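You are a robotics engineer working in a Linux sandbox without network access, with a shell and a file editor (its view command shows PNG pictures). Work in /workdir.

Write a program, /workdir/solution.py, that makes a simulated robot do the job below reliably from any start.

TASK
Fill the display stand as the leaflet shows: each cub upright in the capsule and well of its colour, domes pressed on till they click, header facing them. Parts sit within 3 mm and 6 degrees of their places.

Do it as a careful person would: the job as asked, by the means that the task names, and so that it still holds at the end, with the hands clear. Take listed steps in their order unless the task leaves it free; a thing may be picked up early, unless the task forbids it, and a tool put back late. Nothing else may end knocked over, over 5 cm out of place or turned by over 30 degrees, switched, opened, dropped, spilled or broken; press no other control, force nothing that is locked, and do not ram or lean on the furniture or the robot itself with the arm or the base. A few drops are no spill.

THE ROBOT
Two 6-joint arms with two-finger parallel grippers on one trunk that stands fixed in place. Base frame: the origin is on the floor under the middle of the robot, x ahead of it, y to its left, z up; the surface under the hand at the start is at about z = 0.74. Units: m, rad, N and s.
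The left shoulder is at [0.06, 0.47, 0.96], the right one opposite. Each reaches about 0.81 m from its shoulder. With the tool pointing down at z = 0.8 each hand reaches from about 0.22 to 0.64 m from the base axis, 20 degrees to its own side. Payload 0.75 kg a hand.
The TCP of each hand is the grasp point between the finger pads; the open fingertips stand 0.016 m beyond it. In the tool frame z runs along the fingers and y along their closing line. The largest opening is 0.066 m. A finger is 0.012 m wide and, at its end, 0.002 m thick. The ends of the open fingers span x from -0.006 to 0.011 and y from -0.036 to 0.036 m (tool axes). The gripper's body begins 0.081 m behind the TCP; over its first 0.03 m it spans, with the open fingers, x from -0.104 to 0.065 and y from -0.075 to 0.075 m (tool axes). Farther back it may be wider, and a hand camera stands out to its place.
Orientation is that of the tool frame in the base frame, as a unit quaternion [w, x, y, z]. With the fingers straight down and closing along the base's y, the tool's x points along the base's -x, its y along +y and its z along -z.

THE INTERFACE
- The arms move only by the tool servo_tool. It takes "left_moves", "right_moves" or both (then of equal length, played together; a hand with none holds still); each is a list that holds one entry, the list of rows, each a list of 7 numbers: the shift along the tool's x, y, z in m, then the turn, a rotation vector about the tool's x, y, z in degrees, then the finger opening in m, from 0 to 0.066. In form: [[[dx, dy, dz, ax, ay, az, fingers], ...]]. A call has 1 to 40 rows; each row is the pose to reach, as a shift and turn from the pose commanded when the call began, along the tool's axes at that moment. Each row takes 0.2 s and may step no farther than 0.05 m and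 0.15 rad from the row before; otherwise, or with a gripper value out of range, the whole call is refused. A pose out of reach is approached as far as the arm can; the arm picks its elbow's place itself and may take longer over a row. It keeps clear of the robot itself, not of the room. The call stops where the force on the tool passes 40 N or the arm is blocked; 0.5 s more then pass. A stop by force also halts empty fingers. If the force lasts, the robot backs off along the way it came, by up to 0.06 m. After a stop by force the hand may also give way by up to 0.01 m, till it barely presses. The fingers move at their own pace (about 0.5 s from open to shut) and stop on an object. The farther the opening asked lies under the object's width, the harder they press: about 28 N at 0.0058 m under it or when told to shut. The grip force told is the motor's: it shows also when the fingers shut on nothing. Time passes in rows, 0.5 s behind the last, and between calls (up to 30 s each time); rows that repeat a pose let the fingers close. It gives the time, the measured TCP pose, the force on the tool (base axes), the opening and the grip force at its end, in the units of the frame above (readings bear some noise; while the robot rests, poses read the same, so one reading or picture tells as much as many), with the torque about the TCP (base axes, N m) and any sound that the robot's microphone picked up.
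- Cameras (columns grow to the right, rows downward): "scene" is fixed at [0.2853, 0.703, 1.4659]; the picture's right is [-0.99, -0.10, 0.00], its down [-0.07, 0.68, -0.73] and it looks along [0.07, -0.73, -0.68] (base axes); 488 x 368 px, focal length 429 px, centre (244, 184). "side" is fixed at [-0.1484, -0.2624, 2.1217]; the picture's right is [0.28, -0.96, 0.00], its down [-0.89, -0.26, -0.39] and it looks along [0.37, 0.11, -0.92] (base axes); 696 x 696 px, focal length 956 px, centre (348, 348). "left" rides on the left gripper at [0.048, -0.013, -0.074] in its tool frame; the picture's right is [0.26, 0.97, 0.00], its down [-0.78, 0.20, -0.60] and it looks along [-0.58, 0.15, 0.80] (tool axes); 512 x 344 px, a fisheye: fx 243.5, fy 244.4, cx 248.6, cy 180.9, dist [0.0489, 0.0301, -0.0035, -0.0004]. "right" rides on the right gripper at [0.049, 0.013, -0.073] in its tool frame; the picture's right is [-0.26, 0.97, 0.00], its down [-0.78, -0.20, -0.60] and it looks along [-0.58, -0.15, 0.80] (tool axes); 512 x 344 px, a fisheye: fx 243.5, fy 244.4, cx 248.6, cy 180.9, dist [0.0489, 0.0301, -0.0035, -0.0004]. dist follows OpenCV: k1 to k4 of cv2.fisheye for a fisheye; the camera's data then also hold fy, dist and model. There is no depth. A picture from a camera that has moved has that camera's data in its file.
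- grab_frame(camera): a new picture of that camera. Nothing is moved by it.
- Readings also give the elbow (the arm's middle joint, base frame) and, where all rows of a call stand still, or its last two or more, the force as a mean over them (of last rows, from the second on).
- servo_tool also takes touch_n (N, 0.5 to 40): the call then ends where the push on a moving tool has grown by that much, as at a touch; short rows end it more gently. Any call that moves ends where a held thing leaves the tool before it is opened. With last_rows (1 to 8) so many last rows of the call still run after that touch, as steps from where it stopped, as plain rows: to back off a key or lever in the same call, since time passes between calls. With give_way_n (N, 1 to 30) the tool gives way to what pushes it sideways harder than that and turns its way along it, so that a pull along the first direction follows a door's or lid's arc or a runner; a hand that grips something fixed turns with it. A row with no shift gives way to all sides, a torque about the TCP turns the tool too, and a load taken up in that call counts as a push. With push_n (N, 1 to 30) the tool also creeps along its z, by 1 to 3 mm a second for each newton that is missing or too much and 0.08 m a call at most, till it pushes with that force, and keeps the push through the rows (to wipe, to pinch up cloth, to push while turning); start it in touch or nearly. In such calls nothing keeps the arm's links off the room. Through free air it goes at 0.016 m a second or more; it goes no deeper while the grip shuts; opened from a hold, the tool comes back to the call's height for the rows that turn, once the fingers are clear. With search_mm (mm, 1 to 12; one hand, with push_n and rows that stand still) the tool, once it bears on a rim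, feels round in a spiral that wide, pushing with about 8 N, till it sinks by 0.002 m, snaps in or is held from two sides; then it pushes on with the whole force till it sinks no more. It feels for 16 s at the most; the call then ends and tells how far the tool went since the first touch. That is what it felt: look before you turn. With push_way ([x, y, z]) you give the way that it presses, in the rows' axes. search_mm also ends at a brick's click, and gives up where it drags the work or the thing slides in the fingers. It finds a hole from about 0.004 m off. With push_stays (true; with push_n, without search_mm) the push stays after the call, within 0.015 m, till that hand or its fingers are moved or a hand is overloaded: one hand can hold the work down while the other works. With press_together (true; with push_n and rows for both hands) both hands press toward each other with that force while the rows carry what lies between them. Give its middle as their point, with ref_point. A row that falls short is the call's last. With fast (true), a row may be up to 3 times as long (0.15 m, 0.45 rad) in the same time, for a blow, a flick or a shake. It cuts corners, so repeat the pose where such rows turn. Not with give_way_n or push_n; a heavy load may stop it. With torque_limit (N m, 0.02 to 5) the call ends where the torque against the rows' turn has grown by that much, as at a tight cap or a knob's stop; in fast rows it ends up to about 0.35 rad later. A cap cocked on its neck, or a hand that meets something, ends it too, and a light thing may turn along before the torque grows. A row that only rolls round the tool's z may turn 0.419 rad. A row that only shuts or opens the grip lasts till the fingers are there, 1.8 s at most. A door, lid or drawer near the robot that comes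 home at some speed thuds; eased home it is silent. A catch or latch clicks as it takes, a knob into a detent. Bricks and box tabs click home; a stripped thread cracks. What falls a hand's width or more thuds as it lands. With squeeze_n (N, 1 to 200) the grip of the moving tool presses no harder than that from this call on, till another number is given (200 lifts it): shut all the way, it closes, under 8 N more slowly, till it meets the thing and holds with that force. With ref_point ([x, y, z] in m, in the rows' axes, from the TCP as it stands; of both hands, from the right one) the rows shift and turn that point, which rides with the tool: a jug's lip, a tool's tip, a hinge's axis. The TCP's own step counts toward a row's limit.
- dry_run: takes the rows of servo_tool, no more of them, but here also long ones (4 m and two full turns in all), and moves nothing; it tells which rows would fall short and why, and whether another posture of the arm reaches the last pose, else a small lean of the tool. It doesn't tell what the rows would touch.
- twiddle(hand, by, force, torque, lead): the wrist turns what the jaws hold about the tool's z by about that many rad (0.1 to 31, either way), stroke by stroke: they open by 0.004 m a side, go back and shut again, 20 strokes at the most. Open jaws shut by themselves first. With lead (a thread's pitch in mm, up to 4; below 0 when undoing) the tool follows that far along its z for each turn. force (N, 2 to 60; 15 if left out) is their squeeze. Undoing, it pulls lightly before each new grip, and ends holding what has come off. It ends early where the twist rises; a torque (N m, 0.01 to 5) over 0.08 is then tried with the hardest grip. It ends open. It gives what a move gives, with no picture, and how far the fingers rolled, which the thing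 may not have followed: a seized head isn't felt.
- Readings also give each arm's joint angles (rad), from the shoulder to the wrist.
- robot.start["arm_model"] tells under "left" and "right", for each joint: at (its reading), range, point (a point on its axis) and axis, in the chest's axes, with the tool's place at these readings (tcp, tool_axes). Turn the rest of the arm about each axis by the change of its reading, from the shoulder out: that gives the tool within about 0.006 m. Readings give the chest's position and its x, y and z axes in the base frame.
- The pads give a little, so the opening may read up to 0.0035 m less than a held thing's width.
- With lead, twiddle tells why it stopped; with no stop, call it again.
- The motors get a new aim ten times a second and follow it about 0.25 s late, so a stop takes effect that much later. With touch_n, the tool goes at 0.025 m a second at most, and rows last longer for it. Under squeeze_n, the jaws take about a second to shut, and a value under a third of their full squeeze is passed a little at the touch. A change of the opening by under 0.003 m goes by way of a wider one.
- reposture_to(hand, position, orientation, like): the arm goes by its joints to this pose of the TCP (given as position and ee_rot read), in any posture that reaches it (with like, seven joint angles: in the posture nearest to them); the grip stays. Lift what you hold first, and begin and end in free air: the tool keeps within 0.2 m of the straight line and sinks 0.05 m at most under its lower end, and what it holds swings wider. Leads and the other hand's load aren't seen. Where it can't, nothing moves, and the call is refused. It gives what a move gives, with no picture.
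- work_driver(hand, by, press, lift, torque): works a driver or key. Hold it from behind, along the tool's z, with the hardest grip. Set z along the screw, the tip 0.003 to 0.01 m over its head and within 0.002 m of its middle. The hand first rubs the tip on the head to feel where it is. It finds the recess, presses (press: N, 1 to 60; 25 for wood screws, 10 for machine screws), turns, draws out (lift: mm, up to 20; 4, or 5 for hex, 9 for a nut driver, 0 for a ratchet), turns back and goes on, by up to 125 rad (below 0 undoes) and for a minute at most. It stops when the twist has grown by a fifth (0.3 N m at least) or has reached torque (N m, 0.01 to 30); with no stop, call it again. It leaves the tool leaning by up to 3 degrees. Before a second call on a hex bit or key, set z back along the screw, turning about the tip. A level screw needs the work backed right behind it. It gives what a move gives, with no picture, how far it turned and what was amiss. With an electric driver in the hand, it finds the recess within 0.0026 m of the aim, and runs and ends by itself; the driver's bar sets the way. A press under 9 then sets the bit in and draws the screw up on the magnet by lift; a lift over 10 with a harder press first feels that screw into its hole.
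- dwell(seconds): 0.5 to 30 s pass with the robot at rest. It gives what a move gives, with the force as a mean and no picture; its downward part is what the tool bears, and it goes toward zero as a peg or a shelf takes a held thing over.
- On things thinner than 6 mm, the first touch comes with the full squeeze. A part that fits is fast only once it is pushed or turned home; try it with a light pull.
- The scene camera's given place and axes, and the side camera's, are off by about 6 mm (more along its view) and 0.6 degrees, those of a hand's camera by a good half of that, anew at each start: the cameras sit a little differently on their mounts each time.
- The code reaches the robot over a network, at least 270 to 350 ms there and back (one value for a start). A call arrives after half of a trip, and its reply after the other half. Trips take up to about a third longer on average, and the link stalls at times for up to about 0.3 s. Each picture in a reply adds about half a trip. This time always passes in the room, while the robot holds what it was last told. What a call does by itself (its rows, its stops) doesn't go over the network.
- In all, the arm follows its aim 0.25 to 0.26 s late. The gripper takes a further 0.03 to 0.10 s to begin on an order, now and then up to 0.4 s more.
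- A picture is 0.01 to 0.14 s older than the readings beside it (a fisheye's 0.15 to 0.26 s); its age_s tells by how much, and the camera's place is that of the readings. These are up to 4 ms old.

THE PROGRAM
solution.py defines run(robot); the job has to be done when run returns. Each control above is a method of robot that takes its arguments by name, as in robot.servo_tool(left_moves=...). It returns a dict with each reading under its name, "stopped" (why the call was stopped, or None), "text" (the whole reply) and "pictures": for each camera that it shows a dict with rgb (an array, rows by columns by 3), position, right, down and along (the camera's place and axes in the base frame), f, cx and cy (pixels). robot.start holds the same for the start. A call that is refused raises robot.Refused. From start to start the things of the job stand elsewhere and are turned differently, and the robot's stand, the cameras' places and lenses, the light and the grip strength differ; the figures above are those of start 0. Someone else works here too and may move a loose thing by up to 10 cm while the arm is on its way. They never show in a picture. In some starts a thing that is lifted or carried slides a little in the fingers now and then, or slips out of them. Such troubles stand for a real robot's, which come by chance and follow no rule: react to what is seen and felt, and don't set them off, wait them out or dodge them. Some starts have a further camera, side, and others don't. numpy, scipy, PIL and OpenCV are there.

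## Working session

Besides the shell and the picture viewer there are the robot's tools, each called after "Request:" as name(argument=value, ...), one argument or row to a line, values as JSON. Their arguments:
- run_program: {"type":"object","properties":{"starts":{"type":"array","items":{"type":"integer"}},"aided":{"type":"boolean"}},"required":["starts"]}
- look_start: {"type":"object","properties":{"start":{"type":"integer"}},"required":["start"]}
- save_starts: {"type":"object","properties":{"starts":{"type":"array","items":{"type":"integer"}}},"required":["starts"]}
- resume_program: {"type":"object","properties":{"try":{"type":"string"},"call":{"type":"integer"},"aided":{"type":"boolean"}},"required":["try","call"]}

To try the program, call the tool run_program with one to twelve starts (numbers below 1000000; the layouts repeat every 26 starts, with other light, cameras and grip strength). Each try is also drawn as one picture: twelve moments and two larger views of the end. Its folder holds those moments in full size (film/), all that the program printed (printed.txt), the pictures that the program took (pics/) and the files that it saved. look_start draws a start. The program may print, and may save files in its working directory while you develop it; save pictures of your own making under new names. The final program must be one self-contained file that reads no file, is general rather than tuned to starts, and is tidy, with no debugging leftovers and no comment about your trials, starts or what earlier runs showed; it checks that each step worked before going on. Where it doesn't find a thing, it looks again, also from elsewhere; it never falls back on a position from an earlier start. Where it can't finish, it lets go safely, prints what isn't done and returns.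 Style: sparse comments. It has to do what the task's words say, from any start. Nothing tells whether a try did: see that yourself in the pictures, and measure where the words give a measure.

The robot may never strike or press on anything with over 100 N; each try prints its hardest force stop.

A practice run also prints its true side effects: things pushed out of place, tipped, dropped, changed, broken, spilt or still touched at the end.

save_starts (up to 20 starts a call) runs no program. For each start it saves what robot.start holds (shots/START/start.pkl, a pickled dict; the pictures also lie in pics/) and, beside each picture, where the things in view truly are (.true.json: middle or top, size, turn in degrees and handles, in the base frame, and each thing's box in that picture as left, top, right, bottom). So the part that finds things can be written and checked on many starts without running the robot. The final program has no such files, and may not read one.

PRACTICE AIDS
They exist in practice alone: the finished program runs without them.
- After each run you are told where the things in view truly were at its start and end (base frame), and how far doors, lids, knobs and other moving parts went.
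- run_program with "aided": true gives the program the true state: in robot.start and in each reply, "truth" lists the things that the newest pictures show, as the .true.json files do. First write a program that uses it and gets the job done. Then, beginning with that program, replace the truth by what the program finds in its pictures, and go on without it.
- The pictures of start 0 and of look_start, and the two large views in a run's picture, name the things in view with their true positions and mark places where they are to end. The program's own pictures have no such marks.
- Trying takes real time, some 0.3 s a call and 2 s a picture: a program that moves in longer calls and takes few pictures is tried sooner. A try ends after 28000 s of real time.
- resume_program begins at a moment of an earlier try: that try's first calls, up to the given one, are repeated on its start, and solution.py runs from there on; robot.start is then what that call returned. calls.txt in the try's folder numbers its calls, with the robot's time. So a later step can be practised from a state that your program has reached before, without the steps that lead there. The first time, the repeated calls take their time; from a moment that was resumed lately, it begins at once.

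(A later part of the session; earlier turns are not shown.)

```bash
cd /workdir && cat src/c_view.py src/d_fit.py
```

```text
# ---------------------------------------------------------------- pictures

def camera_pose(picture):
    u, _, v = np.linalg.svd(np.c_[picture["right"], picture["down"], picture["along"]])
    return pose(picture["position"], u @ v)


def sample(image, uv, how=cv2.INTER_LINEAR):
    points = np.asarray(uv, np.float32).reshape(-1, 2)
    padded = np.zeros((-(-len(points) // 1024) * 1024 or 1024, 2), np.float32)
    padded[:len(points)] = points
    out = cv2.remap(image, padded.reshape(-1, 1024, 2), None, how, borderMode=cv2.BORDER_REPLICATE)
    return out.reshape((-1,) + image.shape[2:])[:len(points)].reshape(uv.shape[:-1] + image.shape[2:])


class Lens:
    def __init__(self, picture):
        self.size = np.array(picture["rgb"].shape[1::-1])
        self.focal = np.array([picture["f"], picture.get("fy", picture["f"])])
        self.centre = np.array([picture["cx"], picture["cy"]])
        self.fisheye = picture.get("model") == "fisheye"
        if self.fisheye:
            self.angles = np.linspace(0, 1.6, 1601)
            self.radii = self.angles * np.polyval(np.r_[picture["dist"][::-1], 1], self.angles ** 2)

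    def project(self, points):
        if not self.fisheye:
            return self.centre + self.focal * points[..., :2] / np.maximum(points[..., 2:], 1e-6)
        off = np.hypot(points[..., 0], points[..., 1]) + 1e-12
        radius = np.interp(np.arctan2(off, points[..., 2]), self.angles, self.radii)
        return self.centre + self.focal * points[..., :2] * (radius / off)[..., None]

    def rays(self, uv):
        xy = (np.asarray(uv, float) - self.centre) / self.focal
        radius = norm(xy, axis=-1, keepdims=True) + 1e-12
        angle = np.interp(radius, self.radii, self.angles) if self.fisheye else np.arctan(radius)
        return np.concatenate([np.sin(angle) * xy / radius, np.cos(angle)], -1)

    def inside(self, uv):
        within = ((uv > 1) & (uv < self.size - 2)).all(-1)
        return within & (norm(uv - self.centre, axis=-1) < 1.12 * self.focal[0])


HUES = {"pink": 336, "blue": 214, "yellow": 47, "green": 145, "purple": 283}
COLOURS = ("pink", "blue", "yellow")
CHROMA = np.array([[1, 0], [-0.5, 0.866], [-0.5, -0.866]], np.float32)
# Two convex pieces of a finger: x, distance outside the opening, z.
FINGER = 0.001 * np.array([
    [(-1.5, 0, 16.4), (8.3, 0, 16.4), (8.3, 2.3, 16.4), (-1.5, 2.3, 16.4),
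     (-27, 6, -56), (23, 6, -56), (23, 33, -56), (-27, 33, -56)],
    [(19, 5, -36), (19, 24, -36), (29, 5, -47), (29, 26, -47), (31, 6, -54), (31, 28, -54),
     (-27, 6, -70), (24, 40, -70)]])


def finger_points(points, gap, side):
    return (np.asarray(points) + (0, gap / 2, 0)) * (1, side, 1)


class View:
    """One picture, white-balanced on the grey table, with the place it was taken from."""

    def __init__(self, picture, arm=None, white=None):
        self.lens, self.arm, self.given, self.cache = Lens(picture), arm, camera_pose(picture), {}
        if arm:
            self.gap, self.motor = arm.gap, arm.ik(self.given @ inv(arm.given_mount))
            if self.motor is None or np.abs(self.motor - arm.motor).max() > 0.01:
                self.motor = arm.motor
        self.white = self.table_colour(picture["rgb"]) if white is None else white
        self.rgb = picture["rgb"].astype(np.float32) / self.white.astype(np.float32)

    @property
    def pose(self):
        return self.arm.fk(self.motor + self.arm.offset) @ self.arm.mount if self.arm else self.given

    def project(self, points):
        return self.lens.project(apply(inv(self.pose), points))

    def on_level(self, uv, z):
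        camera = self.pose
        rays = self.lens.rays(uv) @ camera[:3, :3].T
        return camera[:3, 3] + rays * ((z - camera[2, 3]) / np.minimum(rays[..., 2], -1e-3))[..., None]

    def table_colour(self, rgb):
        x, y = np.meshgrid(np.arange(0.22, 0.7, 0.01), np.arange(-0.5, 0.55, 0.01))
        uv = self.project(np.stack([x, y, 0 * x + TABLE], -1).reshape(-1, 3))
        pixels = sample(rgb.astype(np.float32), uv[self.clear(uv)]) + 1
        pixels = pixels[pixels.sum(1) > np.percentile(pixels.sum(1), 35)]
        return np.median(pixels / pixels.mean(1, keepdims=True), 0) * np.percentile(pixels.mean(1), 35)

    def clear(self, uv):
        """Which picture points are neither outside nor behind the fingers."""
        if self.arm and "fingers" not in self.cache:
            mask = np.zeros(self.lens.size[::-1], np.uint8)
            s = np.linspace(0, 1, 7)[:, None, None, None]
            for piece, side in itertools.product(FINGER, (-1, 1)):
                corners = apply(inv(self.arm.mount), finger_points(piece, self.gap, side))
                chords = self.lens.project(s * corners + (1 - s) * corners[:, None]).round().astype(np.int32)
                for i, j, k in itertools.combinations(range(len(piece)), 3):
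                    cv2.fillPoly(mask, [np.r_[chords[:, i, j], chords[:, j, k], chords[:, k, i]]], 255)
            self.cache["fingers"] = cv2.dilate(mask, np.ones((5, 5), np.uint8))
        inside = self.lens.inside(uv)
        return inside & (sample(self.cache["fingers"], uv) < 128) if self.arm else inside

    def image(self, name, blur=0):
        """How much each pixel shows of a colour, of light or of darkness."""
        if (name, blur) not in self.cache:
            light = self.rgb.mean(-1)
            if blur:
                image = cv2.GaussianBlur(self.image(name), (0, 0), blur)
            elif name in HUES:
                chroma = self.rgb @ (CHROMA @ rz(HUES[name] * DEG)[:2, :2]).astype(np.float32)
                image = np.maximum(chroma[..., 0] - np.abs(chroma[..., 1]), 0) / (light + 0.25)
            else:
                image = {"light": light, "dark": -light, "no red": -self.rgb[..., 0], "no blue": -self.rgb[..., 2]}[name]
            self.cache[name, blur] = image
        return self.cache[name, blur]


# ---------------------------------------------------------------- fitting shapes to edges

class Edge:
    """Model points where an image falls outwards, has a thin ridge, or steps either way."""

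    def __init__(self, image, points, along, outward, kind="fall"):
        self.image, self.points, self.kind = image, np.asarray(points, float), kind
        self.along, self.outward = (np.broadcast_to(v, self.points.shape) for v in (along, outward))

    def only(self, keep):
        return Edge(self.image, self.points[keep], self.along[keep], self.outward[keep], self.kind)

    def moved(self, T):
        return Edge(self.image, apply(T, self.points), self.along @ T[:3, :3].T, self.outward @ T[:3, :3].T, self.kind)

    def seen(self, lens, C):
        uv, ahead, out = (lens.project(apply(C, self.points + 1e-4 * d)) for d in (0, self.along, self.outward))
        normal = unit((ahead - uv)[:, ::-1] * (1, -1))
        return uv, normal * np.where(((out - uv) * normal).sum(1) < 0, -1, 1)[:, None]


def joined(edges):
    groups = {}
    for edge in edges:
        groups.setdefault((edge.image, edge.kind), []).append((edge.points, edge.along, edge.outward))
    return [Edge(image, *map(np.concatenate, zip(*parts)), kind) for (image, kind), parts in groups.items()]


def straight(image, a, b, outward, count, margin=0.08, kind="fall"):
    a, b = np.asarray(a, float), np.asarray(b, float)
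    return Edge(image, a + np.linspace(margin, 1 - margin, count)[:, None] * (b - a), unit(b - a), outward, kind)


def around(count):
    a = np.linspace(0, 2 * np.pi, count, endpoint=False)
    return np.c_[np.cos(a), np.sin(a), 0 * a]


def circle(image, centre, radius, count, kind="fall"):
    out = around(count)
    return Edge(image, centre + radius * out, np.cross(UP, out), out, kind)


def lathe(profile, count=72):
    return np.concatenate([r * around(count) + z * UP for r, z in profile])


def outline(image, cloud, eye, count, kind="fall"):
    """The silhouette of a convex cloud of points."""
    view = unit(cloud.mean(0) - eye)
    side = unit(np.cross(view, np.eye(3)[np.abs(view).argmin()]))
    out = around(count) @ np.array([side, np.cross(view, side), view])
    rays = cloud - eye
    points = cloud[((rays @ out.T) / (rays @ view)[:, None]).argmax(0)]
    along = np.cross(view, out)
    return Edge(image, points, along, unit(np.cross(along, points - eye)), kind)


def box_outline(image, boxes, eye, spacing, kind="fall"):
    """The silhouette of boxes, each given by two corners."""
    edges = []
    for box, along, (i, j) in itertools.product(boxes, range(3), np.ndindex(2, 2)):
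        u, v = (along + 1) % 3, (along + 2) % 3
        out = np.zeros(3)
        out[[u, v]] = 2 * i - 1, 2 * j - 1
        ends = box.copy()
        ends[:, u], ends[:, v] = box[i, u], box[j, v]
        if ((eye - ends[0]) * out > 0).sum() == 1:
            count = int(norm(ends[1] - ends[0]) / spacing) + 1
            edges.append(straight(image, *ends, out, count, 0.5 / count, kind))
    edge = joined(edges)[0]
    reach = (boxes[:, :, None] - eye) / (edge.points + 0.0003 * edge.outward - eye + 1e-12)
    return edge.only(~(reach.min(1).max(-1) < reach.max(1).min(-1)).any(0))


def lumps_outline(names, centres, radii, eye):
    """The silhouettes of each colour in a cluster of ellipsoids."""
    edges, origins = [], (eye - centres) / radii
    for name, centre, radius, e in zip(names, centres, radii, origins):
        side = unit(np.cross(e, np.eye(3)[np.abs(e).argmin()]))
        ring = around(int(8 + 2600 * radius.max())) @ np.array([side, np.cross(unit(e), side), e])
        ring = e / (e @ e) + np.sqrt(max(1 - 1 / (e @ e), 0)) * ring
        points, out = centre + radius * ring, unit(ring / radius)
        rays = (points + 0.0003 * out - eye)[:, None] / radii
        nearest = -(rays * origins).sum(-1) / (rays * rays).sum(-1)
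        covered = (norm(origins + nearest[..., None] * rays, axis=-1) < 1) & ((nearest < 1) | (names == name))
        if name:
            edges.append(Edge(name, points, np.cross(out, points - eye), out).only(~covered.any(1)))
    return joined(edges)


def response(view, edge, uv, normal, width):
    image = view.image(edge.image, 0.6 * width)
    inner, outer = (sample(image, uv + s * width * normal) for s in (-1.5, 1.5))
    if edge.kind == "ridge":
        return 2 * sample(image, uv) - inner - outer
    return inner - outer if edge.kind == "fall" else np.abs(inner - outer)


def trace(view, edges, C, reach, masked=True):
    """Finds the edges within reach pixels. Returns model points, found places, normals and how many were in view."""
    steps = np.arange(-reach - 2, reach + 2.01, 0.5)
    found, in_view = [], 0
    for edge in edges:
        uv, normal = edge.seen(view.lens, C)
        line = uv[:, None] + normal[:, None] * steps[:, None]
        profile = sample(view.image(edge.image), line, cv2.INTER_CUBIC)
        order = 2 if edge.kind == "ridge" else 1
        gain = -5 * ndimage.gaussian_filter1d(profile, 1.0 + order, axis=1, order=order, mode="nearest")
        gain = np.abs(gain) if edge.kind == "step" else gain
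        k = (gain * np.exp(-0.5 * (steps / reach) ** 2))[:, 4:-4].argmax(1) + 4
        a, b, c = (gain[np.arange(len(k)), k + d] for d in (-1, 0, 1))
        shift = steps[k] + 0.25 * np.clip((c - a) / np.maximum(2 * b - a - c, 1e-6), -2, 2)
        place = uv + normal * shift[:, None]
        clear = view.clear(uv) & view.clear(place) if masked else view.lens.inside(uv)
        good = clear & (b > 0.025) & (b > 0.93 * np.maximum(a, c))
        found.append((edge.points[good], place[good], normal[good]))
        in_view += clear.sum()
    return (*map(np.concatenate, zip(*found)), in_view)


def misses(lens, C, traced):
    points, place, normal = traced[:3]
    return ((lens.project(apply(C, points)) - place) * normal).sum(1)


def softened(miss, scale):
    """Residuals whose squares sum to a Cauchy loss, so that stray edges count little."""
    return np.sign(miss) * scale * np.sqrt(np.log1p((miss / scale) ** 2))


def solve(residuals, count, rounds=12):
    return least_squares(residuals, np.zeros(count), x_scale=0.01, method="lm",
                         max_nfev=rounds * (count + 1), xtol=1e-4, ftol=1e-4).x


def finger_edges(gap):
    corners = 0.001 * np.array([(-1.46, 0, 16.45), (8.27, 0, 16.35), (-21.42, 5.44, -40),
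                                (8.27, 2.31, 16.35), (15.73, 17.52, -20)])
    edges = []
    for side in (-1, 1):
        a, b, c, d, e = finger_points(corners, gap, side)
        edges += [straight("dark", a, a + 0.76 * (c - a), (-1, 0, 0), 16), straight("dark", a, b, UP, 7, 0.25),
                  straight("dark", d, d + 0.9 * (e - d), (0, side, 0), 14, 0.11)]
    return joined(edges)


def find_mount(arm, views):
    """Sets where the hand camera truly sits, from the fingertips in its pictures."""
    lens, C = views[0].lens, inv(arm.given_mount)
    shifts = 0.001 * np.array(list(itertools.product(range(-8, 9), range(-8, 9), range(-16, 17))))
    score = 0
    for edge in finger_edges(views[0].gap):
        uv = lens.project(apply(C, edge.points) - shifts[:, None])
        score += np.clip(response(views[0], edge, uv, edge.seen(lens, C)[1], 1.5), -0.3, 0.3).sum(1)
    x = np.r_[shifts[score.argmax()], 0, 0, 0]
    for reach in (4, 3, 2):
        traced = [trace(view, finger_edges(view.gap), inv(twist(x)) @ C, reach, False) for view in views]
        x = x + solve(lambda d: np.concatenate([softened(misses(lens, inv(twist(x + d)) @ C, t), reach / 5)
                                                for t in traced] + [(x + d) / 0.02]), 6)
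    arm.mount = arm.given_mount @ twist(x)


def search(views, shape, T, span, step, turns=(0,)):
    """The level shift and turn of a pose at which the shape's edges answer best."""
    ticks = np.arange(-span, span + step / 2, step)
    shifts = np.stack(np.meshgrid(ticks, ticks, [0.0]), -1).reshape(-1, 3)
    best = (-np.inf, T)
    for angle in turns:
        turned, score = pose(T[:3, 3], rz(angle) @ T[:3, :3]), np.zeros(len(shifts))
        for view in views:
            to_camera = inv(view.pose)
            C = to_camera @ turned
            width = float(np.clip(np.round(1.6 * step * view.lens.focal[0] / norm(C[:3, 3])) / 2, 1, 4))
            for edge in shape(inv(C)[:3, 3]):
                uv = view.lens.project(apply(C, edge.points) + (shifts @ to_camera[:3, :3].T)[:, None])
                gain = np.clip(response(view, edge, uv, edge.seen(view.lens, C)[1], width), -0.15, 0.15)
                score += (gain * view.clear(uv)).sum(1)
        if score.max() > best[0]:
            best = (score.max(), shifted(turned, shifts[score.argmax()]))
    return best[1]


def fit(views, shape, T, spread, reaches=(4, 3, 2), anchor=None):
    """Refines a pose on the edges. spread is how far it is expected to lie from anchor, in base axes.
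    Returns the pose, the share of the edges in view that fit, and the traced edges."""
    anchor, cameras = T if anchor is None else anchor, [inv(view.pose) for view in views]

    def moved(x):
        return pose(T[:3, 3] + x[:3], turn(x[3:]) @ T[:3, :3])

    def residuals(x):
        now = moved(x)
        away = np.r_[now[:3, 3] - anchor[:3, 3], turn_vector(now[:3, :3] @ anchor[:3, :3].T)]
        return np.concatenate([softened(misses(view.lens, C @ now, t), reach / 4)
                               for view, C, t in zip(views, cameras, traced)] + [0.7 * away / spread])

    for reach in reaches:
        traced = [trace(view, shape(inv(C @ T)[:3, 3]), C @ T, reach) for view, C in zip(views, cameras)]
        T = moved(solve(residuals, 6))
    hits = sum((np.abs(misses(view.lens, C @ T, t)) < 1).sum() for view, C, t in zip(views, cameras, traced))
    return T, hits / max(sum(t[3] for t in traced), 20), traced
```

```bash
cd /workdir && cat src/e_shapes.py src/f_find.py
```

```text
# ---------------------------------------------------------------- the parts
# Each part's frame lies under its middle, with z up and the display's front towards -y.

PITCH = 0.068
INSERT = np.array([0.102, 0.027, 0.014])
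STAND = 0.001 * np.array([[(-110, -44.4, 0), (110, 44.4, 8)], [(-107.7, -43.8, 8), (107.7, 21.2, 13)],
                          [(-106.7, 29, 8), (-90, 43, 38)], [(90, 29, 8), (106.7, 43, 38)]])
CUP = lathe(0.001 * np.array([(13, 0), (19, 5), (23, 12), (24.5, 16), (24.3, 17.5), (22, 22), (21, 23)]))
DOME = lathe([(0.025, 0)] + [(0.025 * np.cos(a), 0.005 + 0.025 * np.sin(a)) for a in np.linspace(0, np.pi / 2, 16)])
CARD = np.array([0.1, 0.0015, 0.11])
HEAD = np.array([0, 0, 0.0229])
FLOWER = np.array([0, 0, 0.0344])
# Head, snout, ears, arms and feet, then the body, then the flower: centre and radii.
CUB = 0.001 * np.array(
    [(0, 0, 22.9, 12.1, 10, 10.7), (0, -9.7, 20, 3.8, 1.8, 2.6)]
    + [(s * x, *rest) for s in (-1, 1) for x, *rest in
       ((10.1, 0, 28.7, 2.5, 1.9, 3), (8, -0.8, 9.1, 2.1, 2.2, 2.5), (4.5, -5.3, 2.3, 2.5, 2.6, 2.1))]
    + [(0, 0, 6, 6.3, 5.8, 7), (0, 0, 34.4, 4, 4, 2.2)]
    + [(-3.4 * y, 3.4 * x, 34.4, 2.9, 2.9, 2.2) for x, y, _ in around(5)])


def well(colour):
    return np.array([(COLOURS.index(colour) - 1) * PITCH, 0, 0])


def stand_edges(eye):
    return [box_outline("no red", STAND, eye, 0.004)]


def insert_edges(eye):
    x, y, z = INSERT
    edges = []
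    for colour in COLOURS:
        edges += [circle(colour, well(colour) + z * UP, 0.0244, 40, "ridge"),
                  circle(colour, well(colour) + 0.006 * UP, 0.0127, 20)]
    for s in (-1, 1):
        edges += [straight("light", (-x, s * y, z), (x, s * y, z), (0, s, 0), 30, 0.03),
                  straight("light", (s * x, -y, z), (s * x, y, z), (s, 0, 0), 10)]
    return joined(edges)


def cup_edges(colour, eye):
    return [outline(colour, CUP, eye, 60)]


def cub_edges(colour, eye):
    return lumps_outline(np.array([colour] * 8 + [""] + ["purple"] * 6), CUB[:, :3], CUB[:, 3:], eye)


def dome_edges(eye):
    return [outline("no red", DOME, eye, 60, "step")]


def card_edges(eye):
    x, y, z = CARD
    return [box_outline("no blue", np.array([[(-x, -y, 0), (x, y, z)]]), eye, 0.004, "step")]


def rim(x, y):
    return [(s * (x - 6), 0, 6, y, 0, 16) for s in (-1, 1)] + [(0, s * (y - 6), x, 6, 0, 16) for s in (-1, 1)]


# Upright blocks that enclose each kind of thing: x, y, half length, half width, rounding and top, in mm.
BLOCKS = {
    "stand": [(0, 0, 110, 44.4, 0, 8), (0, -11.3, 107.7, 32.5, 0, 13), (-98.4, 36, 8.4, 7, 0, 38),
              (98.4, 36, 8.4, 7, 0, 38)],
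    "insert": [(0, 0, 102, 27, 0, 14)],
    "cup": [(0, 0, 0, 0, 24.5, 23)],
    "cub": [(0, 0, 0, 0, 12.5, 37)],
    "dome": [(0, 0, 0, 0, 25, 15), (0, 0, 0, 0, 22, 23), (0, 0, 0, 0, 16, 30)],
    "card": [(0, 0, 100, 2, 0, 110)],
    "holder": [(0, 0, 60, 26, 0, 24)],
    "leaflet": [(0, 0, 215, 100 - 16 * k, 0, 45 * (k + 1)) for k in range(6)],
    "cup tray": rim(100, 135),
    "cub tray": rim(95, 55),
}
ROUND = ("cup", "dome")


class Thing:
    def __init__(self, kind, colour="", T=None):
        self.kind, self.colour, self.T = kind, colour, T
        self.sizes = 0.001 * np.array(BLOCKS[kind])
        self.in_hand = self.mounted = None

    def __str__(self):
        return f"{self.colour} {self.kind}".strip()

    def edges(self, eye):
        if self.kind in ("cup", "cub"):
            return (cup_edges if self.kind == "cup" else cub_edges)(self.colour, eye)
        return {"stand": stand_edges, "insert": insert_edges, "dome": dome_edges, "card": card_edges}[self.kind](eye)

    @property
    def height(self):
        return self.sizes[:, 5].max()

    @property
    def reach(self):
        """How far the thing extends from its upright axis."""
        return (norm(np.abs(self.sizes[:, :2]) + self.sizes[:, 2:4], axis=1) + self.sizes[:, 4]).max()

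    def middle(self, T=None):
        return apply(self.T if T is None else T, self.height / 2 * UP)

    def blocks(self, T=None):
        """Rows of x, y, yaw, half length, half width, rounding, bottom and top."""
        T = self.T if T is None else T
        if tilt_of(T) > 25 * DEG and self.reach < 0.03:
            x, y, z = self.middle(T)
            return np.array([(x, y, 0, 0, 0, max(self.reach, self.height / 2), z - self.reach, z + self.reach)])
        rows = []
        for x, y, length, width, rounding, top in self.sizes:
            x, y, z = apply(T, (x, y, top / 2))
            rows.append((x, y, yaw_of(T), length, width, rounding, z - top / 2, z + top / 2))
        return np.array(rows)

    def footprint(self):
        half = (np.abs(self.sizes[:, :2]) + self.sizes[:, 2:4]).max(0)
        return np.array([(*self.T[:2, 3], yaw_of(self.T), *half, 0, TABLE, TABLE + self.height)])

    def underside(self):
        if self.reach < 0.03:
            return np.r_[self.reach * around(12), self.reach * around(12) + self.height * UP]
        length, width = self.sizes[0, 2:4]
        return np.array(list(itertools.product(np.linspace(-length, length, 15), (-width, 0, width), [0])))


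# ---------------------------------------------------------------- finding things

def in_view(view, thing):
    """The share of a thing that lies in a picture, clear of the fingers."""
    return view.clear(view.project(apply(thing.T, thing.underside()))).mean()


def calibrate(arms, views, landmarks):
    """Sets the joint offsets so that the landmarks lie still on the table in all pictures."""
    def residuals(x, scale):
        for arm, offset in zip(arms, x[:12].reshape(2, 6)):
            arm.offset = offset
        for thing, T, move in zip(landmarks, first, x[12:].reshape(-1, 3)):
            thing.T = T @ flat(*move, 0)
        return np.concatenate([softened(misses(view.lens, inv(view.pose) @ thing.T, t), scale) / np.sqrt(len(t[0]) / 10)
                               for view, thing, t in sightings] + [x[:12] / 0.03, x[12:]])

    for span, reaches in ((0.036, (7, 5, 3, 2)), (0.009, (3, 2))):
        sightings, first = [], [thing.T for thing in landmarks]
        for view, thing in itertools.product(views, landmarks):
            if in_view(view, thing) > 0.5:
                T = search([view], thing.edges, thing.T, span, 0.003, np.array([-2, 0, 2]) * span)
                _, share, (traced,) = fit([view], thing.edges, T, (0.05, 0.05, 0.02, 0.1, 0.1, 0.2), reaches)
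                if share > 0.55 and len(traced[0]) > 80:
                    sightings.append((view, thing, traced))
        x = np.r_[arms[0].offset, arms[1].offset, np.zeros(3 * len(landmarks))]
        for scale in (30, 1):
            x = x + solve(lambda d: residuals(x + d, scale), len(x), 30)
        residuals(x, 1)
    return sightings
```

```bash
cd /workdir && cat src/g_plan.py src/h_job.py
```

```text
# ---------------------------------------------------------------- planning

TRUNK = np.array([(0, 0, 0, 0.16, 0.25, 0, 0, 0.93)])
HOVER = 0.045
RELAY_COST, HOPELESS = 3.0, 30.0
BODY = 0.001 * np.array(
    [(x, y, -81) for x in (-28, 0, 28) for y in range(-75, 76, 25)]
    + [(x, y, -78) for x in (47, 65) for y in (-33, -11, 11, 33)]
    + [(x, y, z) for x, z in ((-55, -90), (-80, -87), (-104, -90), (-104, -130)) for y in (-36, -12, 12, 36)]
    + [(45 * x, 45 * y, z) for x, y, _ in around(8) for z in (-140, -200, -240)])
# Where a part is pinched: height, how far the fingertips reach below that, its width, and the opening for it.
PINCH = {"insert": (0.0105, 0.003, 0.054, OPEN), "cup": (0.0165, 0.0045, 0.049, 0.064),
         "cub": (HEAD[2], 0.0035, 0.022, 0.042), "dome": (0.0035, 0.0025, 0.05, 0.064),
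         "card": (0.101, 0.006, 0.003, 0.03)}


def fingers(opening):
    s = np.array([0, 0.06, 0.14, 0.25, 0.4, 0.6, 0.8, 1])[:, None, None]
    points = np.r_[((1 - s) * FINGER[0, :4] + s * FINGER[0, 4:]).reshape(-1, 3), FINGER[1, :6]]
    return np.r_[finger_points(points, opening, -1), finger_points(points, opening, 1)]


def in_blocks(points, blocks):
    """Each point in the frame of each block: along, across and height."""
    dx, dy = points[..., 0, None] - blocks[:, 0], points[..., 1, None] - blocks[:, 1]
    cos, sin = np.cos(blocks[:, 2]), np.sin(blocks[:, 2])
    return cos * dx + sin * dy, cos * dy - sin * dx, points[..., 2, None]


def crowding(hands, points, blocks, scale=0.003):
    """Grows as points of the hand come near blocks or the table. Points far from the fingertips need more room."""
    margin = 0.08 * np.maximum(FINGER[0, 0, 2] - points[:, 2], 0)[:, None]
    points = apply(hands, points)
    near = norm(blocks[:, :2] - hands[..., :2, 3].reshape(-1, 1, 2), axis=-1).min(0)
    blocks = blocks[near < 0.24 + norm(blocks[:, 3:6], axis=1)]
    x, y, z = in_blocks(points, blocks)
    x, y = np.abs(x) - blocks[:, 3], np.abs(y) - blocks[:, 4]
    beside = np.hypot(np.maximum(x, 0), np.maximum(y, 0)) + np.minimum(np.maximum(x, y), 0) - blocks[:, 5]
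    room = np.concatenate([np.maximum(beside - margin, 3 * (z - margin - blocks[:, 7])),
                           3 * (z - margin - TABLE) + 0.004], -1).min(-2)
    return 5 * (np.exp(-np.maximum(room, -0.03) / scale) + 20 * np.maximum(-room, 0) / scale).sum(-1)


def straining(arm, hands):
    slack = arm.slack(hands)
    return np.where(slack < -0.09, HOPELESS * (1 - slack), 2 * np.exp(-slack / 0.08))


def hidden(points, eye, blocks):
    """Which points lie behind or inside blocks."""
    facing = np.arctan2(eye[1] - blocks[:, 1], eye[0] - blocks[:, 0])
    blocks = np.c_[blocks[:, :2], np.where(blocks[:, 5] > 0, facing, blocks[:, 2]), blocks[:, 3:]]
    half = blocks[:, 3:5] + blocks[:, 5:6] * (0.8, 1)
    low, high = np.c_[-half, blocks[:, 6]], np.c_[half, blocks[:, 7]]
    start, end = (np.stack(np.broadcast_arrays(*in_blocks(p, blocks)), -1) for p in (points, eye[None]))
    a, b = (low - start) / (end - start + 1e-12), (high - start) / (end - start + 1e-12)
    enter, leave = np.minimum(a, b).max(-1), np.maximum(a, b).min(-1)
    return ((enter < leave) & (leave > 0.01) & (enter < 1)).any(-1)


@functools.lru_cache(None)
def holds(kind):
    """Hand poses in a part's frame, by way of holding and heading, and how awkward each is."""
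    height, depth = PINCH[kind][:2]
    long = kind in ("insert", "card")
    headings = np.arange(0, 360, 180 if long else 10) * DEG
    leans = np.arange(-45, 76 if kind == "card" else 61, 5 if long else 7.5) * DEG
    places = {"insert": (0, -0.015, 0.015), "card": np.arange(-0.09, 0.091, 0.015)}.get(kind, (0,))
    hands, awkward = [], []
    for lean, x in itertools.product(leans, places):
        side = np.sin(lean)
        pad = np.array([0.0034 + 0.003 * side, 0, 0.0164 - (depth - 0.0049 * abs(side) + 0.003 * side ** 2) / np.cos(lean)])
        pad[2] = max(pad[2], 0.006)
        rot = pointing(headings, lean)
        hands.append(pose((x, 0, height) - rot @ pad, rot))
        awkward.append(np.full(len(headings), (lean / (45 * DEG)) ** 2 + (x / (0.07 if kind == "card" else 0.015)) ** 2))
    awkward = np.array(awkward) + (0.3 * np.sin(2 * headings) ** 2 if kind == "cub" else 0)
    return np.array(hands), awkward


class Leg:
    """One pick and place by one arm."""

    def __init__(self, cost, arm, hold, goal):
        self.cost, self.arm, self.hold, self.goal = cost, arm, hold, goal


class Planner:
    def __init__(self, arms, things):
        self.arms, self.things = arms, things

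    def blocks(self, *without):
        return np.concatenate([TRUNK] + [thing.blocks() for thing in self.things
                                         if thing.T is not None and thing not in without])

    def efforts(self, thing, T, hands, blocks=None):
        """For each arm, the cost of standing and hovering at hand poses with a thing at T."""
        costs = np.array([np.maximum(straining(arm, hands), straining(arm, shifted(hands, 1.2 * HOVER * UP)))
                          for arm in self.arms])
        costs += (hands[..., 2, 1] / 0.15) ** 2 + 30 * np.maximum(hands[..., 2, 2] + 0.25, 0)
        worth = costs.min(0) < HOPELESS
        if blocks is not None and worth.any():
            costs[:, worth] += (crowding(hands[worth], fingers(PINCH[thing.kind][3]), blocks)
                                + crowding(hands[worth], BODY, np.r_[blocks, thing.blocks(T)]))
        return costs

    def ends(self, thing, T, blocks=None):
        return self.efforts(thing, T, T @ holds(thing.kind)[0], blocks)

    def best_leg(self, thing, pick, place, goal):
        hands, awkward = holds(thing.kind)
        free = thing.kind in ROUND
        total = pick + awkward + (place.min(-1, keepdims=True) if free else place)
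        arm, way, heading = np.unravel_index(total.argmin(), total.shape)
        if free:
            goal = goal @ hands[way, place[arm, way].argmin()] @ inv(hands[way, heading])
        return Leg(total.min(), self.arms[arm], hands[way, heading], goal)

    def free_spots(self, thing):
        """Bare places on the table, with what each costs."""
        spots = flat(0, 0)[None].repeat(27 * 61, 0)
        spots[:, :2, 3] = np.mgrid[0.25:0.515:0.01, -0.3:0.305:0.01].reshape(2, -1).T
        blocks = np.concatenate([self.blocks(thing)] + [other.footprint() for other in self.things
                                                        if other.kind.endswith("tray") and other.T is not None])
        x, y, _ = in_blocks(spots[:, :3, 3], blocks)
        room = np.hypot(np.maximum(np.abs(x) - blocks[:, 3], 0), np.maximum(np.abs(y) - blocks[:, 4], 0))
        room = (room - blocks[:, 5]).min(1)
        chosen = []
        for k in np.argsort(-room):
            if room[k] > min(thing.reach, 0.027) + 0.02 and all(norm(spots[k] - spots[j]) > 0.035 for j in chosen):
                chosen.append(k)
        return spots[chosen], blocks

    def next_leg(self, thing, goal, base):
        """The move that takes a thing to its goal or, where that is easier, to a spot from which it can get there."""
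        blocks = self.blocks(thing)
        pick, place = self.ends(thing, thing.T, blocks), self.ends(thing, goal, self.blocks(thing, *base))
        best = self.best_leg(thing, pick, place, goal)
        if best.cost < RELAY_COST + pick.min() + place.min() or thing.kind == "card":
            return best
        spots, taken = self.free_spots(thing)

        def by_way_of(spot, blocks=None):
            there = self.ends(thing, spot, blocks)
            leg = self.best_leg(thing, pick, there, spot)
            leg.cost += RELAY_COST + self.best_leg(thing, there, place, goal).cost
            leg.cost += norm(spot[:3, 3] - thing.T[:3, 3]) + crowding(spot, thing.underside() + 0.004 * UP, taken, 0.004)
            return leg

        yaws = [0] if thing.kind in ROUND else np.arange(0, 360, 20) * DEG
        rough = sorted((by_way_of(spot @ flat(0, 0, yaw, 0)) for spot in spots for yaw in yaws), key=lambda leg: leg.cost)
        return min([best] + [by_way_of(leg.goal, blocks) for leg in rough[:12] + rough[12:120:9]], key=lambda leg: leg.cost)

    def route(self, arm, goal, opening):
        """Poses that lead to a goal by the lowest path that keeps well clear of everything."""
        points, blocks = np.r_[fingers(max(opening, arm.gap)), BODY], self.blocks(arm.held)
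        if arm.held:
            points = np.r_[points, apply(arm.held.in_hand, arm.held.underside())]
        ends, paths = np.array([arm.polar(arm.tcp), arm.polar(goal)]), []
        for rise, back in itertools.product((0, 0.02, 0.04, 0.07, 0.1, 0.14, 0.19), (0, 0.05, 0.12)):
            over = ends.copy()
            over[:, 2] = np.maximum(ends[:, 2], ends[:, 2].min() + rise)
            over[:, 0] = np.minimum(over[:, 0], np.sqrt(0.575 ** 2 - (over[:, 2] + HAND * np.cos(over[:, 4])
                                                                      - arm.shoulder[2]) ** 2))
            over[:, 0] = np.where(over[:, 2] > ends[:, 2], over[:, 0], ends[:, 0])
            inner = np.c_[np.minimum(over[:, 0], over[:, 0].max() - back), over[:, 1:]]
            stations = [ends[0], over[0], inner[0], inner[1], over[1], ends[1]]
            poses = arm.sweep(stations, 0.02)
            cost = crowding(poses, points, blocks, 0.012).mean() + 0.3 * straining(arm, poses).mean()
            paths.append((cost + 4 * rise + 3 * back, stations))
        return arm.sweep(min(paths, key=lambda path: path[0])[1])


# ---------------------------------------------------------------- the job

# Hand poses for looking over the table, mirrored for the right arm: x, y, z, heading and lean in degrees.
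SURVEY = [(0.26, 0.50, 1.03, 0, 0), (0.40, 0.48, 1.05, 10, 5), (0.54, 0.40, 1.07, -20, 20), (0.46, 0.30, 1.04, -95, 10),
          (0.44, 0.10, 1.07, -15, 20), (0.36, 0.12, 1.04, -130, 0), (0.24, 0.08, 1.0, 0, 0), (0.28, 0.22, 1.0, -60, 20),
          (0.30, 0.10, 1.02, 45, 0)]
RESTING = (0.01, 0.01, 0.002, 0.012, 0.012, 0.15)
IN_HAND = (0.003, 0.003, 0.003, 0.008, 0.008, 0.03)
# Heights of the seats over the insert's underside.
SEAT = {"cup": 0.006, "cub": 0.010, "dome": 0.025}


class Job:
    def __init__(self, robot):
        self.robot, self.views = robot, []
        self.arms = [Arm(robot, side) for side in ("left", "right")]
        self.stand, self.insert, self.card = Thing("stand"), Thing("insert"), Thing("card")
        self.cups, self.cubs = ([Thing(kind, colour) for colour in COLOURS] for kind in ("cup", "cub"))
        self.domes = [Thing("dome") for _ in COLOURS]
        self.things = [self.stand, self.insert, self.card, *self.cups, *self.cubs, *self.domes,
                       *map(Thing, ("holder", "leaflet", "cup tray", "cub tray"))]
        self.planner, self.stand.mounted = Planner(self.arms, self.things), True
        for arm in self.arms:
            view = View(robot.start["pictures"][arm.side], arm)
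            find_mount(arm, [view])
            arm.white = view.white

    def look(self, arm):
        view = View(self.robot.grab_frame(camera=arm.side)["pictures"][arm.side], arm, arm.white)
        if arm.held:
            arm.held.T = arm.tcp @ arm.held.in_hand
        return view

    def travel(self, arm, goal, opening=None):
        if not arm.follow(self.planner.route(arm, goal, opening or 0), opening):
            raise Trouble(f"the {arm.side} arm was stopped on its way")

    def park(self, arm):
        goal = pose((0.26, 0.5 * arm.sign, 1.03), pointing(0.0))
        if norm(arm.tcp[:3, 3] - goal[:3, 3]) > 0.06:
            self.travel(arm, goal)

    def survey(self):
        for arm in self.arms:
            self.park(arm)
        for arm in self.arms:
            for x, y, z, heading, lean in SURVEY:
                self.travel(arm, pose((x, y * arm.sign, z), pointing(heading * arm.sign * DEG, lean * DEG)))
                self.views.append(self.look(arm))
            self.park(arm)

    def measure(self, things, views, spread, span=0.0, turns=(0,), anchor=None):
        """Fits things, as one body, to the pictures. Returns the first one's pose and the share of edges that fit."""
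        T = things[0].T
        solid = [thing for thing in self.things if thing.T is not None and thing.kind != "dome"]
        blocks = [np.concatenate([other.blocks() for other in solid if other is not thing] + [TRUNK]) for thing in things]

        def shape(eye):
            edges = []
            for thing, others in zip(things, blocks):
                relative = inv(T) @ thing.T
                for edge in thing.edges(apply(inv(relative), eye)):
                    edges.append(edge.only(~hidden(apply(thing.T, edge.points), apply(T, eye), others)).moved(relative))
            return joined(edges)

        if things[0].kind in ROUND:
            spread = (*spread[:5], 1e-4)
        found = search(views, shape, T, span, max(0.0015, span / 12), turns) if span else T
        if anchor is not None:
            anchor = flat(*found[:2, 3], yaw_of(found), anchor)
        return fit(views, shape, found, spread, (5, 3, 2), T if anchor is None else anchor)[:2]

    def floor(self, point):
        """The height of the table or tray under a point."""
        for tray in self.things:
            if tray.kind.endswith("tray") and tray.T is not None:
                if (np.abs(apply(inv(tray.T), point)[:2]) < tray.footprint()[0, 3:5]).all():
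                    return TABLE + 0.004
        return TABLE

    def see_loose(self, thing, view):
        turns = [0] if thing.kind in ROUND else np.arange(-2, 3) * (8 if thing.kind == "cub" else 2) * DEG
        T, share = self.measure([thing], [view], RESTING, 0.018, turns, self.floor(thing.T[:3, 3]))
        thing.T = T
        return share

    def see_display(self, view):
        members = [thing for thing in self.things if thing.mounted]
        T, share = self.measure([thing for thing in members if thing.kind in ("stand", "insert", "cup")], [view],
                                RESTING, 0.012, np.array([-1.5, 0, 1.5]) * DEG, TABLE)
        change = T @ inv(self.stand.T)
        for thing in members:
            thing.T = change @ thing.T
        return share

    def see_held(self, arm, view):
        thing = arm.held
        thing.T, share = self.measure([thing], [view], IN_HAND, 0.004)
        thing.in_hand = inv(arm.tcp) @ thing.T
        return share

    def pick(self, thing, leg):
        arm, (_, _, width, opening) = leg.arm, PINCH[thing.kind]
        for other in self.arms:
            if other is not arm:
                self.park(other)
        self.travel(arm, shifted(thing.T @ leg.hold, HOVER * UP), opening)
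        self.see_loose(thing, self.look(arm))
        arm.steer(shifted(thing.T @ leg.hold, 0.012 * UP), turning=True)
        self.see_loose(thing, self.look(arm))
        arm.steer(thing.T @ leg.hold)
        arm.grip(0)
        thing.in_hand, arm.held = inv(arm.tcp) @ thing.T, thing
        self.look(arm)
        arm.steer(shifted(arm.tcp, HOVER * UP), turning=True)

    def put(self, leg, mounting):
        arm, thing = leg.arm, leg.arm.held
        place = inv(self.stand.T) @ leg.goal

        def hand(height):
            return shifted((self.stand.T @ place if mounting else leg.goal) @ inv(thing.in_hand), height * UP)

        def check():
            view = self.look(arm)
            self.see_held(arm, view)
            if mounting:
                self.see_display(view)

        self.see_held(arm, self.look(arm))
        self.travel(arm, hand(HOVER))
        check()
        arm.steer(hand(0.012), turning=True)
        check()
        arm.steer(hand(0))
        check()
        arm.grip(min(arm.gap + 0.008, OPEN))
        arm.held, thing.mounted = None, mounting
        self.look(arm)
        arm.steer(shifted(arm.tcp, HOVER * UP), turning=True)
        self.look(arm)

    def bring(self, thing, goal, base=()):
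        for _ in range(4):
            leg = self.planner.next_leg(thing, goal(), base)
            mounting = norm(leg.goal[:3, 3] - goal()[:3, 3]) < 1e-6
            self.pick(thing, leg)
            self.put(leg, mounting)
            if mounting:
                return

    def seat(self, kind, colour):
        return self.insert.T @ pose(well(colour) + SEAT[kind] * UP)

    def assemble(self):
        self.bring(self.insert, lambda: self.stand.T @ pose((0, -0.0112, 0.008)))
        self.insert.T = self.stand.T @ pose((0, -0.0112, 0.008))
        for cup in self.cups:
            self.bring(cup, lambda: self.seat("cup", cup.colour))
        for cup, cub in zip(self.cups, self.cubs):
            self.bring(cub, lambda: self.seat("cub", cub.colour), [cup])
        for cup, cub, dome in zip(self.cups, self.cubs, self.domes):
            self.bring(dome, lambda: self.seat("dome", cup.colour), [cup, cub])
```

```bash
cd /workdir && cat exp/hooks.py exp/truth_things.py exp/e9.py tools/lib.py tools/rep.py tools/ims.py; ls; ls runs 2>/dev/null | tail -30
```

```text
import pickle,time,traceback,sys
LOG=[]
class Spy:
    def __init__(s,robot): s.robot=robot; s.start=robot.start; s.n=0; s.truth=robot.start.get('truth'); s.t=0
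    def __getattr__(s,name):
        def call(**k):
            o=getattr(s.robot,name)(**k); s.n+=1; s.t=o.get('time',s.t)
            if o.get('truth'): s.truth=o['truth']
            who=[f.name for f in traceback.extract_stack()[:-1] if f.name not in('send','nudge','<lambda>','look','run','<module>')][-3:]
            if name=='grab_frame': s.pic=o
            else:
                extra=[l for l in o['text'].split('\n') if not l.startswith(('time','left_','right_','chest'))]
                LOG.append(dict(k='call',n=s.n,name=name,who=who,opt={a:b for a,b in k.items() if 'moves' not in a},o={a:b for a,b in o.items() if a not in('pictures','truth')}))
            return o
        return call
def _state(job): return [(t.kind,t.colour,None if t.T is None else t.T.copy(),t.mounted) for t in job.things]
_look=Job.look
def look(self,arm):
    v=_look(self,arm); o=self.robot.pic
    LOG.append(dict(k='pic',n=self.robot.n,h=arm.side,cam=arm.side,q=arm.motor,off=arm.offset.copy(),tag=[f.name for f in traceback.extract_stack()[:-1] if f.name not in('<lambda>',)][-1],pic=o['pictures'][arm.side],g=arm.gap,truth=o.get('truth'),state=_state(self),held=self.things.index(arm.held) if arm.held else None,force=arm.force))
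    v.n=self.robot.n
    return v
Job.look=look
_measure=Job.measure
def measure(self,things,views,*a,**k):
    T0=things[0].T.copy(); r=_measure(self,things,views,*a,**k)
    LOG.append(dict(k='fit',n=getattr(views[-1],'n',0),who=traceback.extract_stack()[-2].name,what=str(things[0]),i=self.things.index(things[0]),T0=T0,T=r[0],share=r[1],rest=r[2:]))
    return r
Job.measure=measure
_steer=Arm.steer
def steer(self,goal,*a,**k):
    r=_steer(self,goal,*a,**k); d,w=self.miss(goal)
    LOG.append(dict(k='steer',n=self.robot.n,h=self.side,d=d,w=w,ok=r,gap=self.gap,force=self.force,who=traceback.extract_stack()[-2].name))
    return r
Arm.steer=steer
def note(*a): LOG.append(dict(k='note',text=' '.join(map(str,a))))
_print=print
def print(*a): note(*a); _print(*a)
def logged(main,robot):
    LOG.append(dict(k='start',start=robot.start)); t0=time.process_time(); spy=Spy(robot)
    try: main(spy)
    except Exception: print(traceback.format_exc()[-900:])
    finally:
        _print('calls',spy.n,'cpu %.0f'%(time.process_time()-t0),'t',spy.t); pickle.dump(LOG,open('log.pkl','wb'))
_send=Arm.send
def send(self,*a,**k):
    before=self.motor; r=_send(self,*a,**k)
    LOG.append(dict(k='send',n=self.robot.n,h=self.side,c=self.ik(self.command),q=self.motor,q0=before,ok=r,who=[f.name for f in traceback.extract_stack()[:-1]][-3:]))
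    return r
Arm.send=send


def truth_pose(t):
    T=flat(t['centre'][0],t['centre'][1],np.radians(t['yaw']),t['foot_top_z'][0])
    return T
def things_from(truth):
    out=[]; names={'display stand':'stand','well insert':'insert','header card':'card','card holder':'holder','leaflet':'leaflet','capsule tray':'cup tray','cub tray':'cub tray','capsule dome':'dome'}
    for t in truth:
        w=t['name'].split()
        if t['name'] in names: out.append(Thing(names[t['name']],'',truth_pose(t)))
        elif w[0] in COLOURS: out.append(Thing(w[-1],w[0],truth_pose(t)))
    if not any(t.kind=='holder' for t in out):
        c=[t for t in out if t.kind=='card']
        if c: out.append(Thing('holder','',shifted(c[0].T,-0.006*UP)))
    return out
def seed(job):
    known=things_from(job.robot.seen)
    for t in job.things:
        m=[k for k in known if (k.kind,k.colour)==(t.kind,t.colour)]
        if m: t.T=m[0].T; known.remove(m[0])
def main(robot):
    job=Job(robot); job.survey()
    seen={}
    for e in LOG:
        for t in (e.get('truth') or (e['start']['truth'] if e['k']=='start' else [])): seen[t['name'],tuple(np.round(t['centre'],2))]=t
    robot.seen=list(seen.values()); seed(job)
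    T0=job.stand.T.copy()
    S=calibrate(job.arms,job.views,[job.stand,job.insert])
    note(len(S),[np.degrees(a.offset).round(1) for a in job.arms],(job.stand.T-T0)[:2,3].round(4))
    job.assemble()
def run(robot): logged(main,robot)
import glob,sys,pickle
sys.path.insert(0,'/workdir/tools')
for _f in sorted(glob.glob('/workdir/src/*.py')): exec(compile(open(_f).read(),_f,'exec'))
from lg import load,pics,grid
from truth import truth,start
np.set_printoptions(precision=3,suppress=True,linewidth=200)
class Fake:
    def __init__(s,st): s.start=st
def tT(t,z=None): return flat(t['centre'][0],t['centre'][1],np.radians(t['yaw']),t['foot_top_z'][0] if z is None else z)
def views(run,tags=None):
    i=int(run.split('start')[1]); st=start(i); arms={}; out=[]
    for s in('left','right'):
        A=arms[s]=Arm(Fake(st),s); A.v0=View(st['pictures'][s],A); find_mount(A,[A.v0])
    for e in pics(run,tags):
        A=arms[e['h']]; A.motor=A.ik(camera_pose(e['pic'])@inv(A.given_mount)); A.gap=e['g']; v=View(e['pic'],A,A.v0.white); v.tag=e['tag']; v.truth=e['truth']; v.raw=e['pic']['rgb']; out.append(v)
    return arms,out
def show(v,sc=2):
    return cv2.resize(np.clip(v.rgb*170,0,255).astype(np.uint8),None,fx=sc,fy=sc,interpolation=cv2.INTER_CUBIC)
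def dots(im,uv,sc=2,col=(255,0,0),r=1):
    for u in np.reshape(uv,(-1,2)):
        if np.abs(u).max()<5000: cv2.circle(im,tuple(np.round((u+.5)*sc-.5).astype(int).tolist()),r,col,-1)
def tr(i,name): return [t for t in truth(i) if t['name']==name][0]
def calib_truth(run,arms,V,name='well insert',shape=None,sel=None):
    shape=shape or insert_edges
    i=int(run.split('start')[1]); T0=tT(tr(i,name)); S=[]
    for v in V:
        if sel and v.tag not in sel: continue
        if not v.clear(v.project(apply(T0,np.array([[-.07,0,0],[0,0,0],[.07,0,0]])))).sum()>=2: continue
        T=search([v],shape,T0,0.03,0.002,np.radians([-4,0,4])); T,q,t=fit([v],shape,T,[.05,.05,.02,.1,.1,.2],(6,4,3,2))
        if q>0.6 and len(t[0][0])>120: S.append((v,t[0]))
    for A in arms.values():
        mine=[s for s in S if s[0].arm is A]
        if not mine: continue
        def f(x,sc):
            A.offset=x[:6]; return np.concatenate([softened(misses(v.lens,inv(v.pose)@T0@flat(*x[6:],0),t),sc)/np.sqrt(len(t[0])/10) for v,t in mine]+[x[:6]/.04,x[6:]/[.0003,.0003,.005]])
        x=np.zeros(9)
        for sc in(30,1): x=x+solve(lambda d:f(x+d,sc),9,30)
        f(x,1); print(run,A.side,len(mine),np.degrees(x[:6]),x[6:]*1000,np.round([np.median(abs(misses(v.lens,inv(v.pose)@T0@flat(*x[6:],0),t))) for v,t in mine],1))
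def ortho(v,T,xr,yr,res,ax=(0,1),c=0):
    a,b=np.meshgrid(np.arange(xr[0],xr[1],res),np.arange(yr[1],yr[0],-res)); P=np.full(a.shape+(3,),float(c)); P[...,ax[0]]=a; P[...,ax[1]]=b
    return sample(v.rgb,v.project(apply(T,P)),cv2.INTER_CUBIC)
def views(run,tags=None):
    L=load(run); i=int(run.split('start')[1]); st=L[0]['start'] if L[0]['k']=='start' else start(i); arms={}; out=[]
    for s in('left','right'):
        A=arms[s]=Arm(Fake(st),s); A.v0=View(st['pictures'][s],A); find_mount(A,[A.v0])
    for e in L:
        if e['k']!='pic' or (tags and e['tag'] not in tags.split(',')): continue
        if e.get('cam') in('scene','side'): v=View(e['pic'])
        else:
            A=arms[e['h']]; A.motor=A.ik(camera_pose(e['pic'])@inv(A.given_mount)); A.gap=e['g']; v=View(e['pic'],A,A.v0.white)
        v.tag=e['tag']; v.truth=e['truth']; v.raw=e['pic']['rgb']; out.append(v)
    return arms,out
SURV=['012_start0','012_start24']+['014_start%d'%i for i in(2,11,31,21,22,16)]
# rep.py RUN [from] [to]: the log as text
exec(open('/workdir/tools/lib.py').read())
run=[r.split('/')[-1] for r in glob.glob('/workdir/runs/'+sys.argv[1]+'*')][0]; lo=int(sys.argv[2]) if len(sys.argv)>2 else 0; hi=int(sys.argv[3]) if len(sys.argv)>3 else 1e9
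f=lambda v,s=1000:' '.join('%.1f'%(x*s) for x in v); n=0
for e in load(run):
    n=e.get('n',n)
    if not lo<=n<=hi: continue
    if e['k']=='note': print('#',e['text'])
    if e['k']=='fit': print(n,e['who'],e['what'],'q%.2f'%e['share'],'at',f(e['T'][:3,3]),'d',f((e['T']-e['T0'])[:3,3]),'rot',f(turn_vector(e['T'][:3,:3]@e['T0'][:3,:3].T),1/DEG),'tilt %.1f'%(tilt_of(e['T'])/DEG),*e.get('rest',()))
    if e['k']=='steer': print(n,'  steer',e['who'],e['h'][0],'miss',f(e['d']),'|',f(e['w'],1/DEG),'gap %.1f'%(e['gap']*1000),'F',f(e['force'],1),'' if e['ok'] else 'STOP')
    if e['k']=='call':
        o=e['o']; ex={k:v for k,v in o.items() if not k.startswith(('left_','right_','chest','time','text')) and v and 'joints allow' not in k}
        if ex: print(n,e['who'],ex)
# ims.py RUN from to [scale] [cols]: pictures with fitted models drawn
exec(open('/workdir/tools/lib.py').read())
run=[r.split('/')[-1] for r in glob.glob('/workdir/runs/'+sys.argv[1]+'*')][0]; L=load(run)
want=set()
for a in sys.argv[2].split(','):
    a=a.split('-'); want|=set(range(int(a[0]),int(a[-1])+1))
sc=float(sys.argv[3]) if len(sys.argv)>3 else 1; cols=int(sys.argv[4]) if len(sys.argv)>4 else 3; plain=len(sys.argv)>5
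arms,V=views(run); P=[e for e in L if e['k']=='pic']; ims=[]; lab=[]
for e,v in zip(P,V):
    if e['n'] not in want: continue
    v.arm.offset=e['off']; im=show(v,sc)
    for g in L:
        if g['k']=='fit' and g['n']==e['n'] and not plain:
            t=Thing(*e['state'][g['i']][:2],g['T'])
            for ed in t.edges(apply(inv(t.T),v.pose[:3,3])): dots(im,v.project(apply(t.T,ed.points)),sc,r=1 if sc>1.2 else 0)
    ims.append(im); lab.append('%d %s'%(e['n'],e['tag']))
grid(ims,cols,'/workdir/v/a.png',1,lab)
build.sh
exp
pics
runs
shots
solution.py
src
start0
tools
v
003_start5
004_start9
005_start2
005_start24
005_start9
006_start18
007_start25
008_start20
009_start20
010_start20
011_start0
011_start24
012_start0
012_start24
013_start24
014_start11
014_start16
014_start2
014_start21
014_start22
014_start31
015_start18
016_start15
016_start2
016_start24
```

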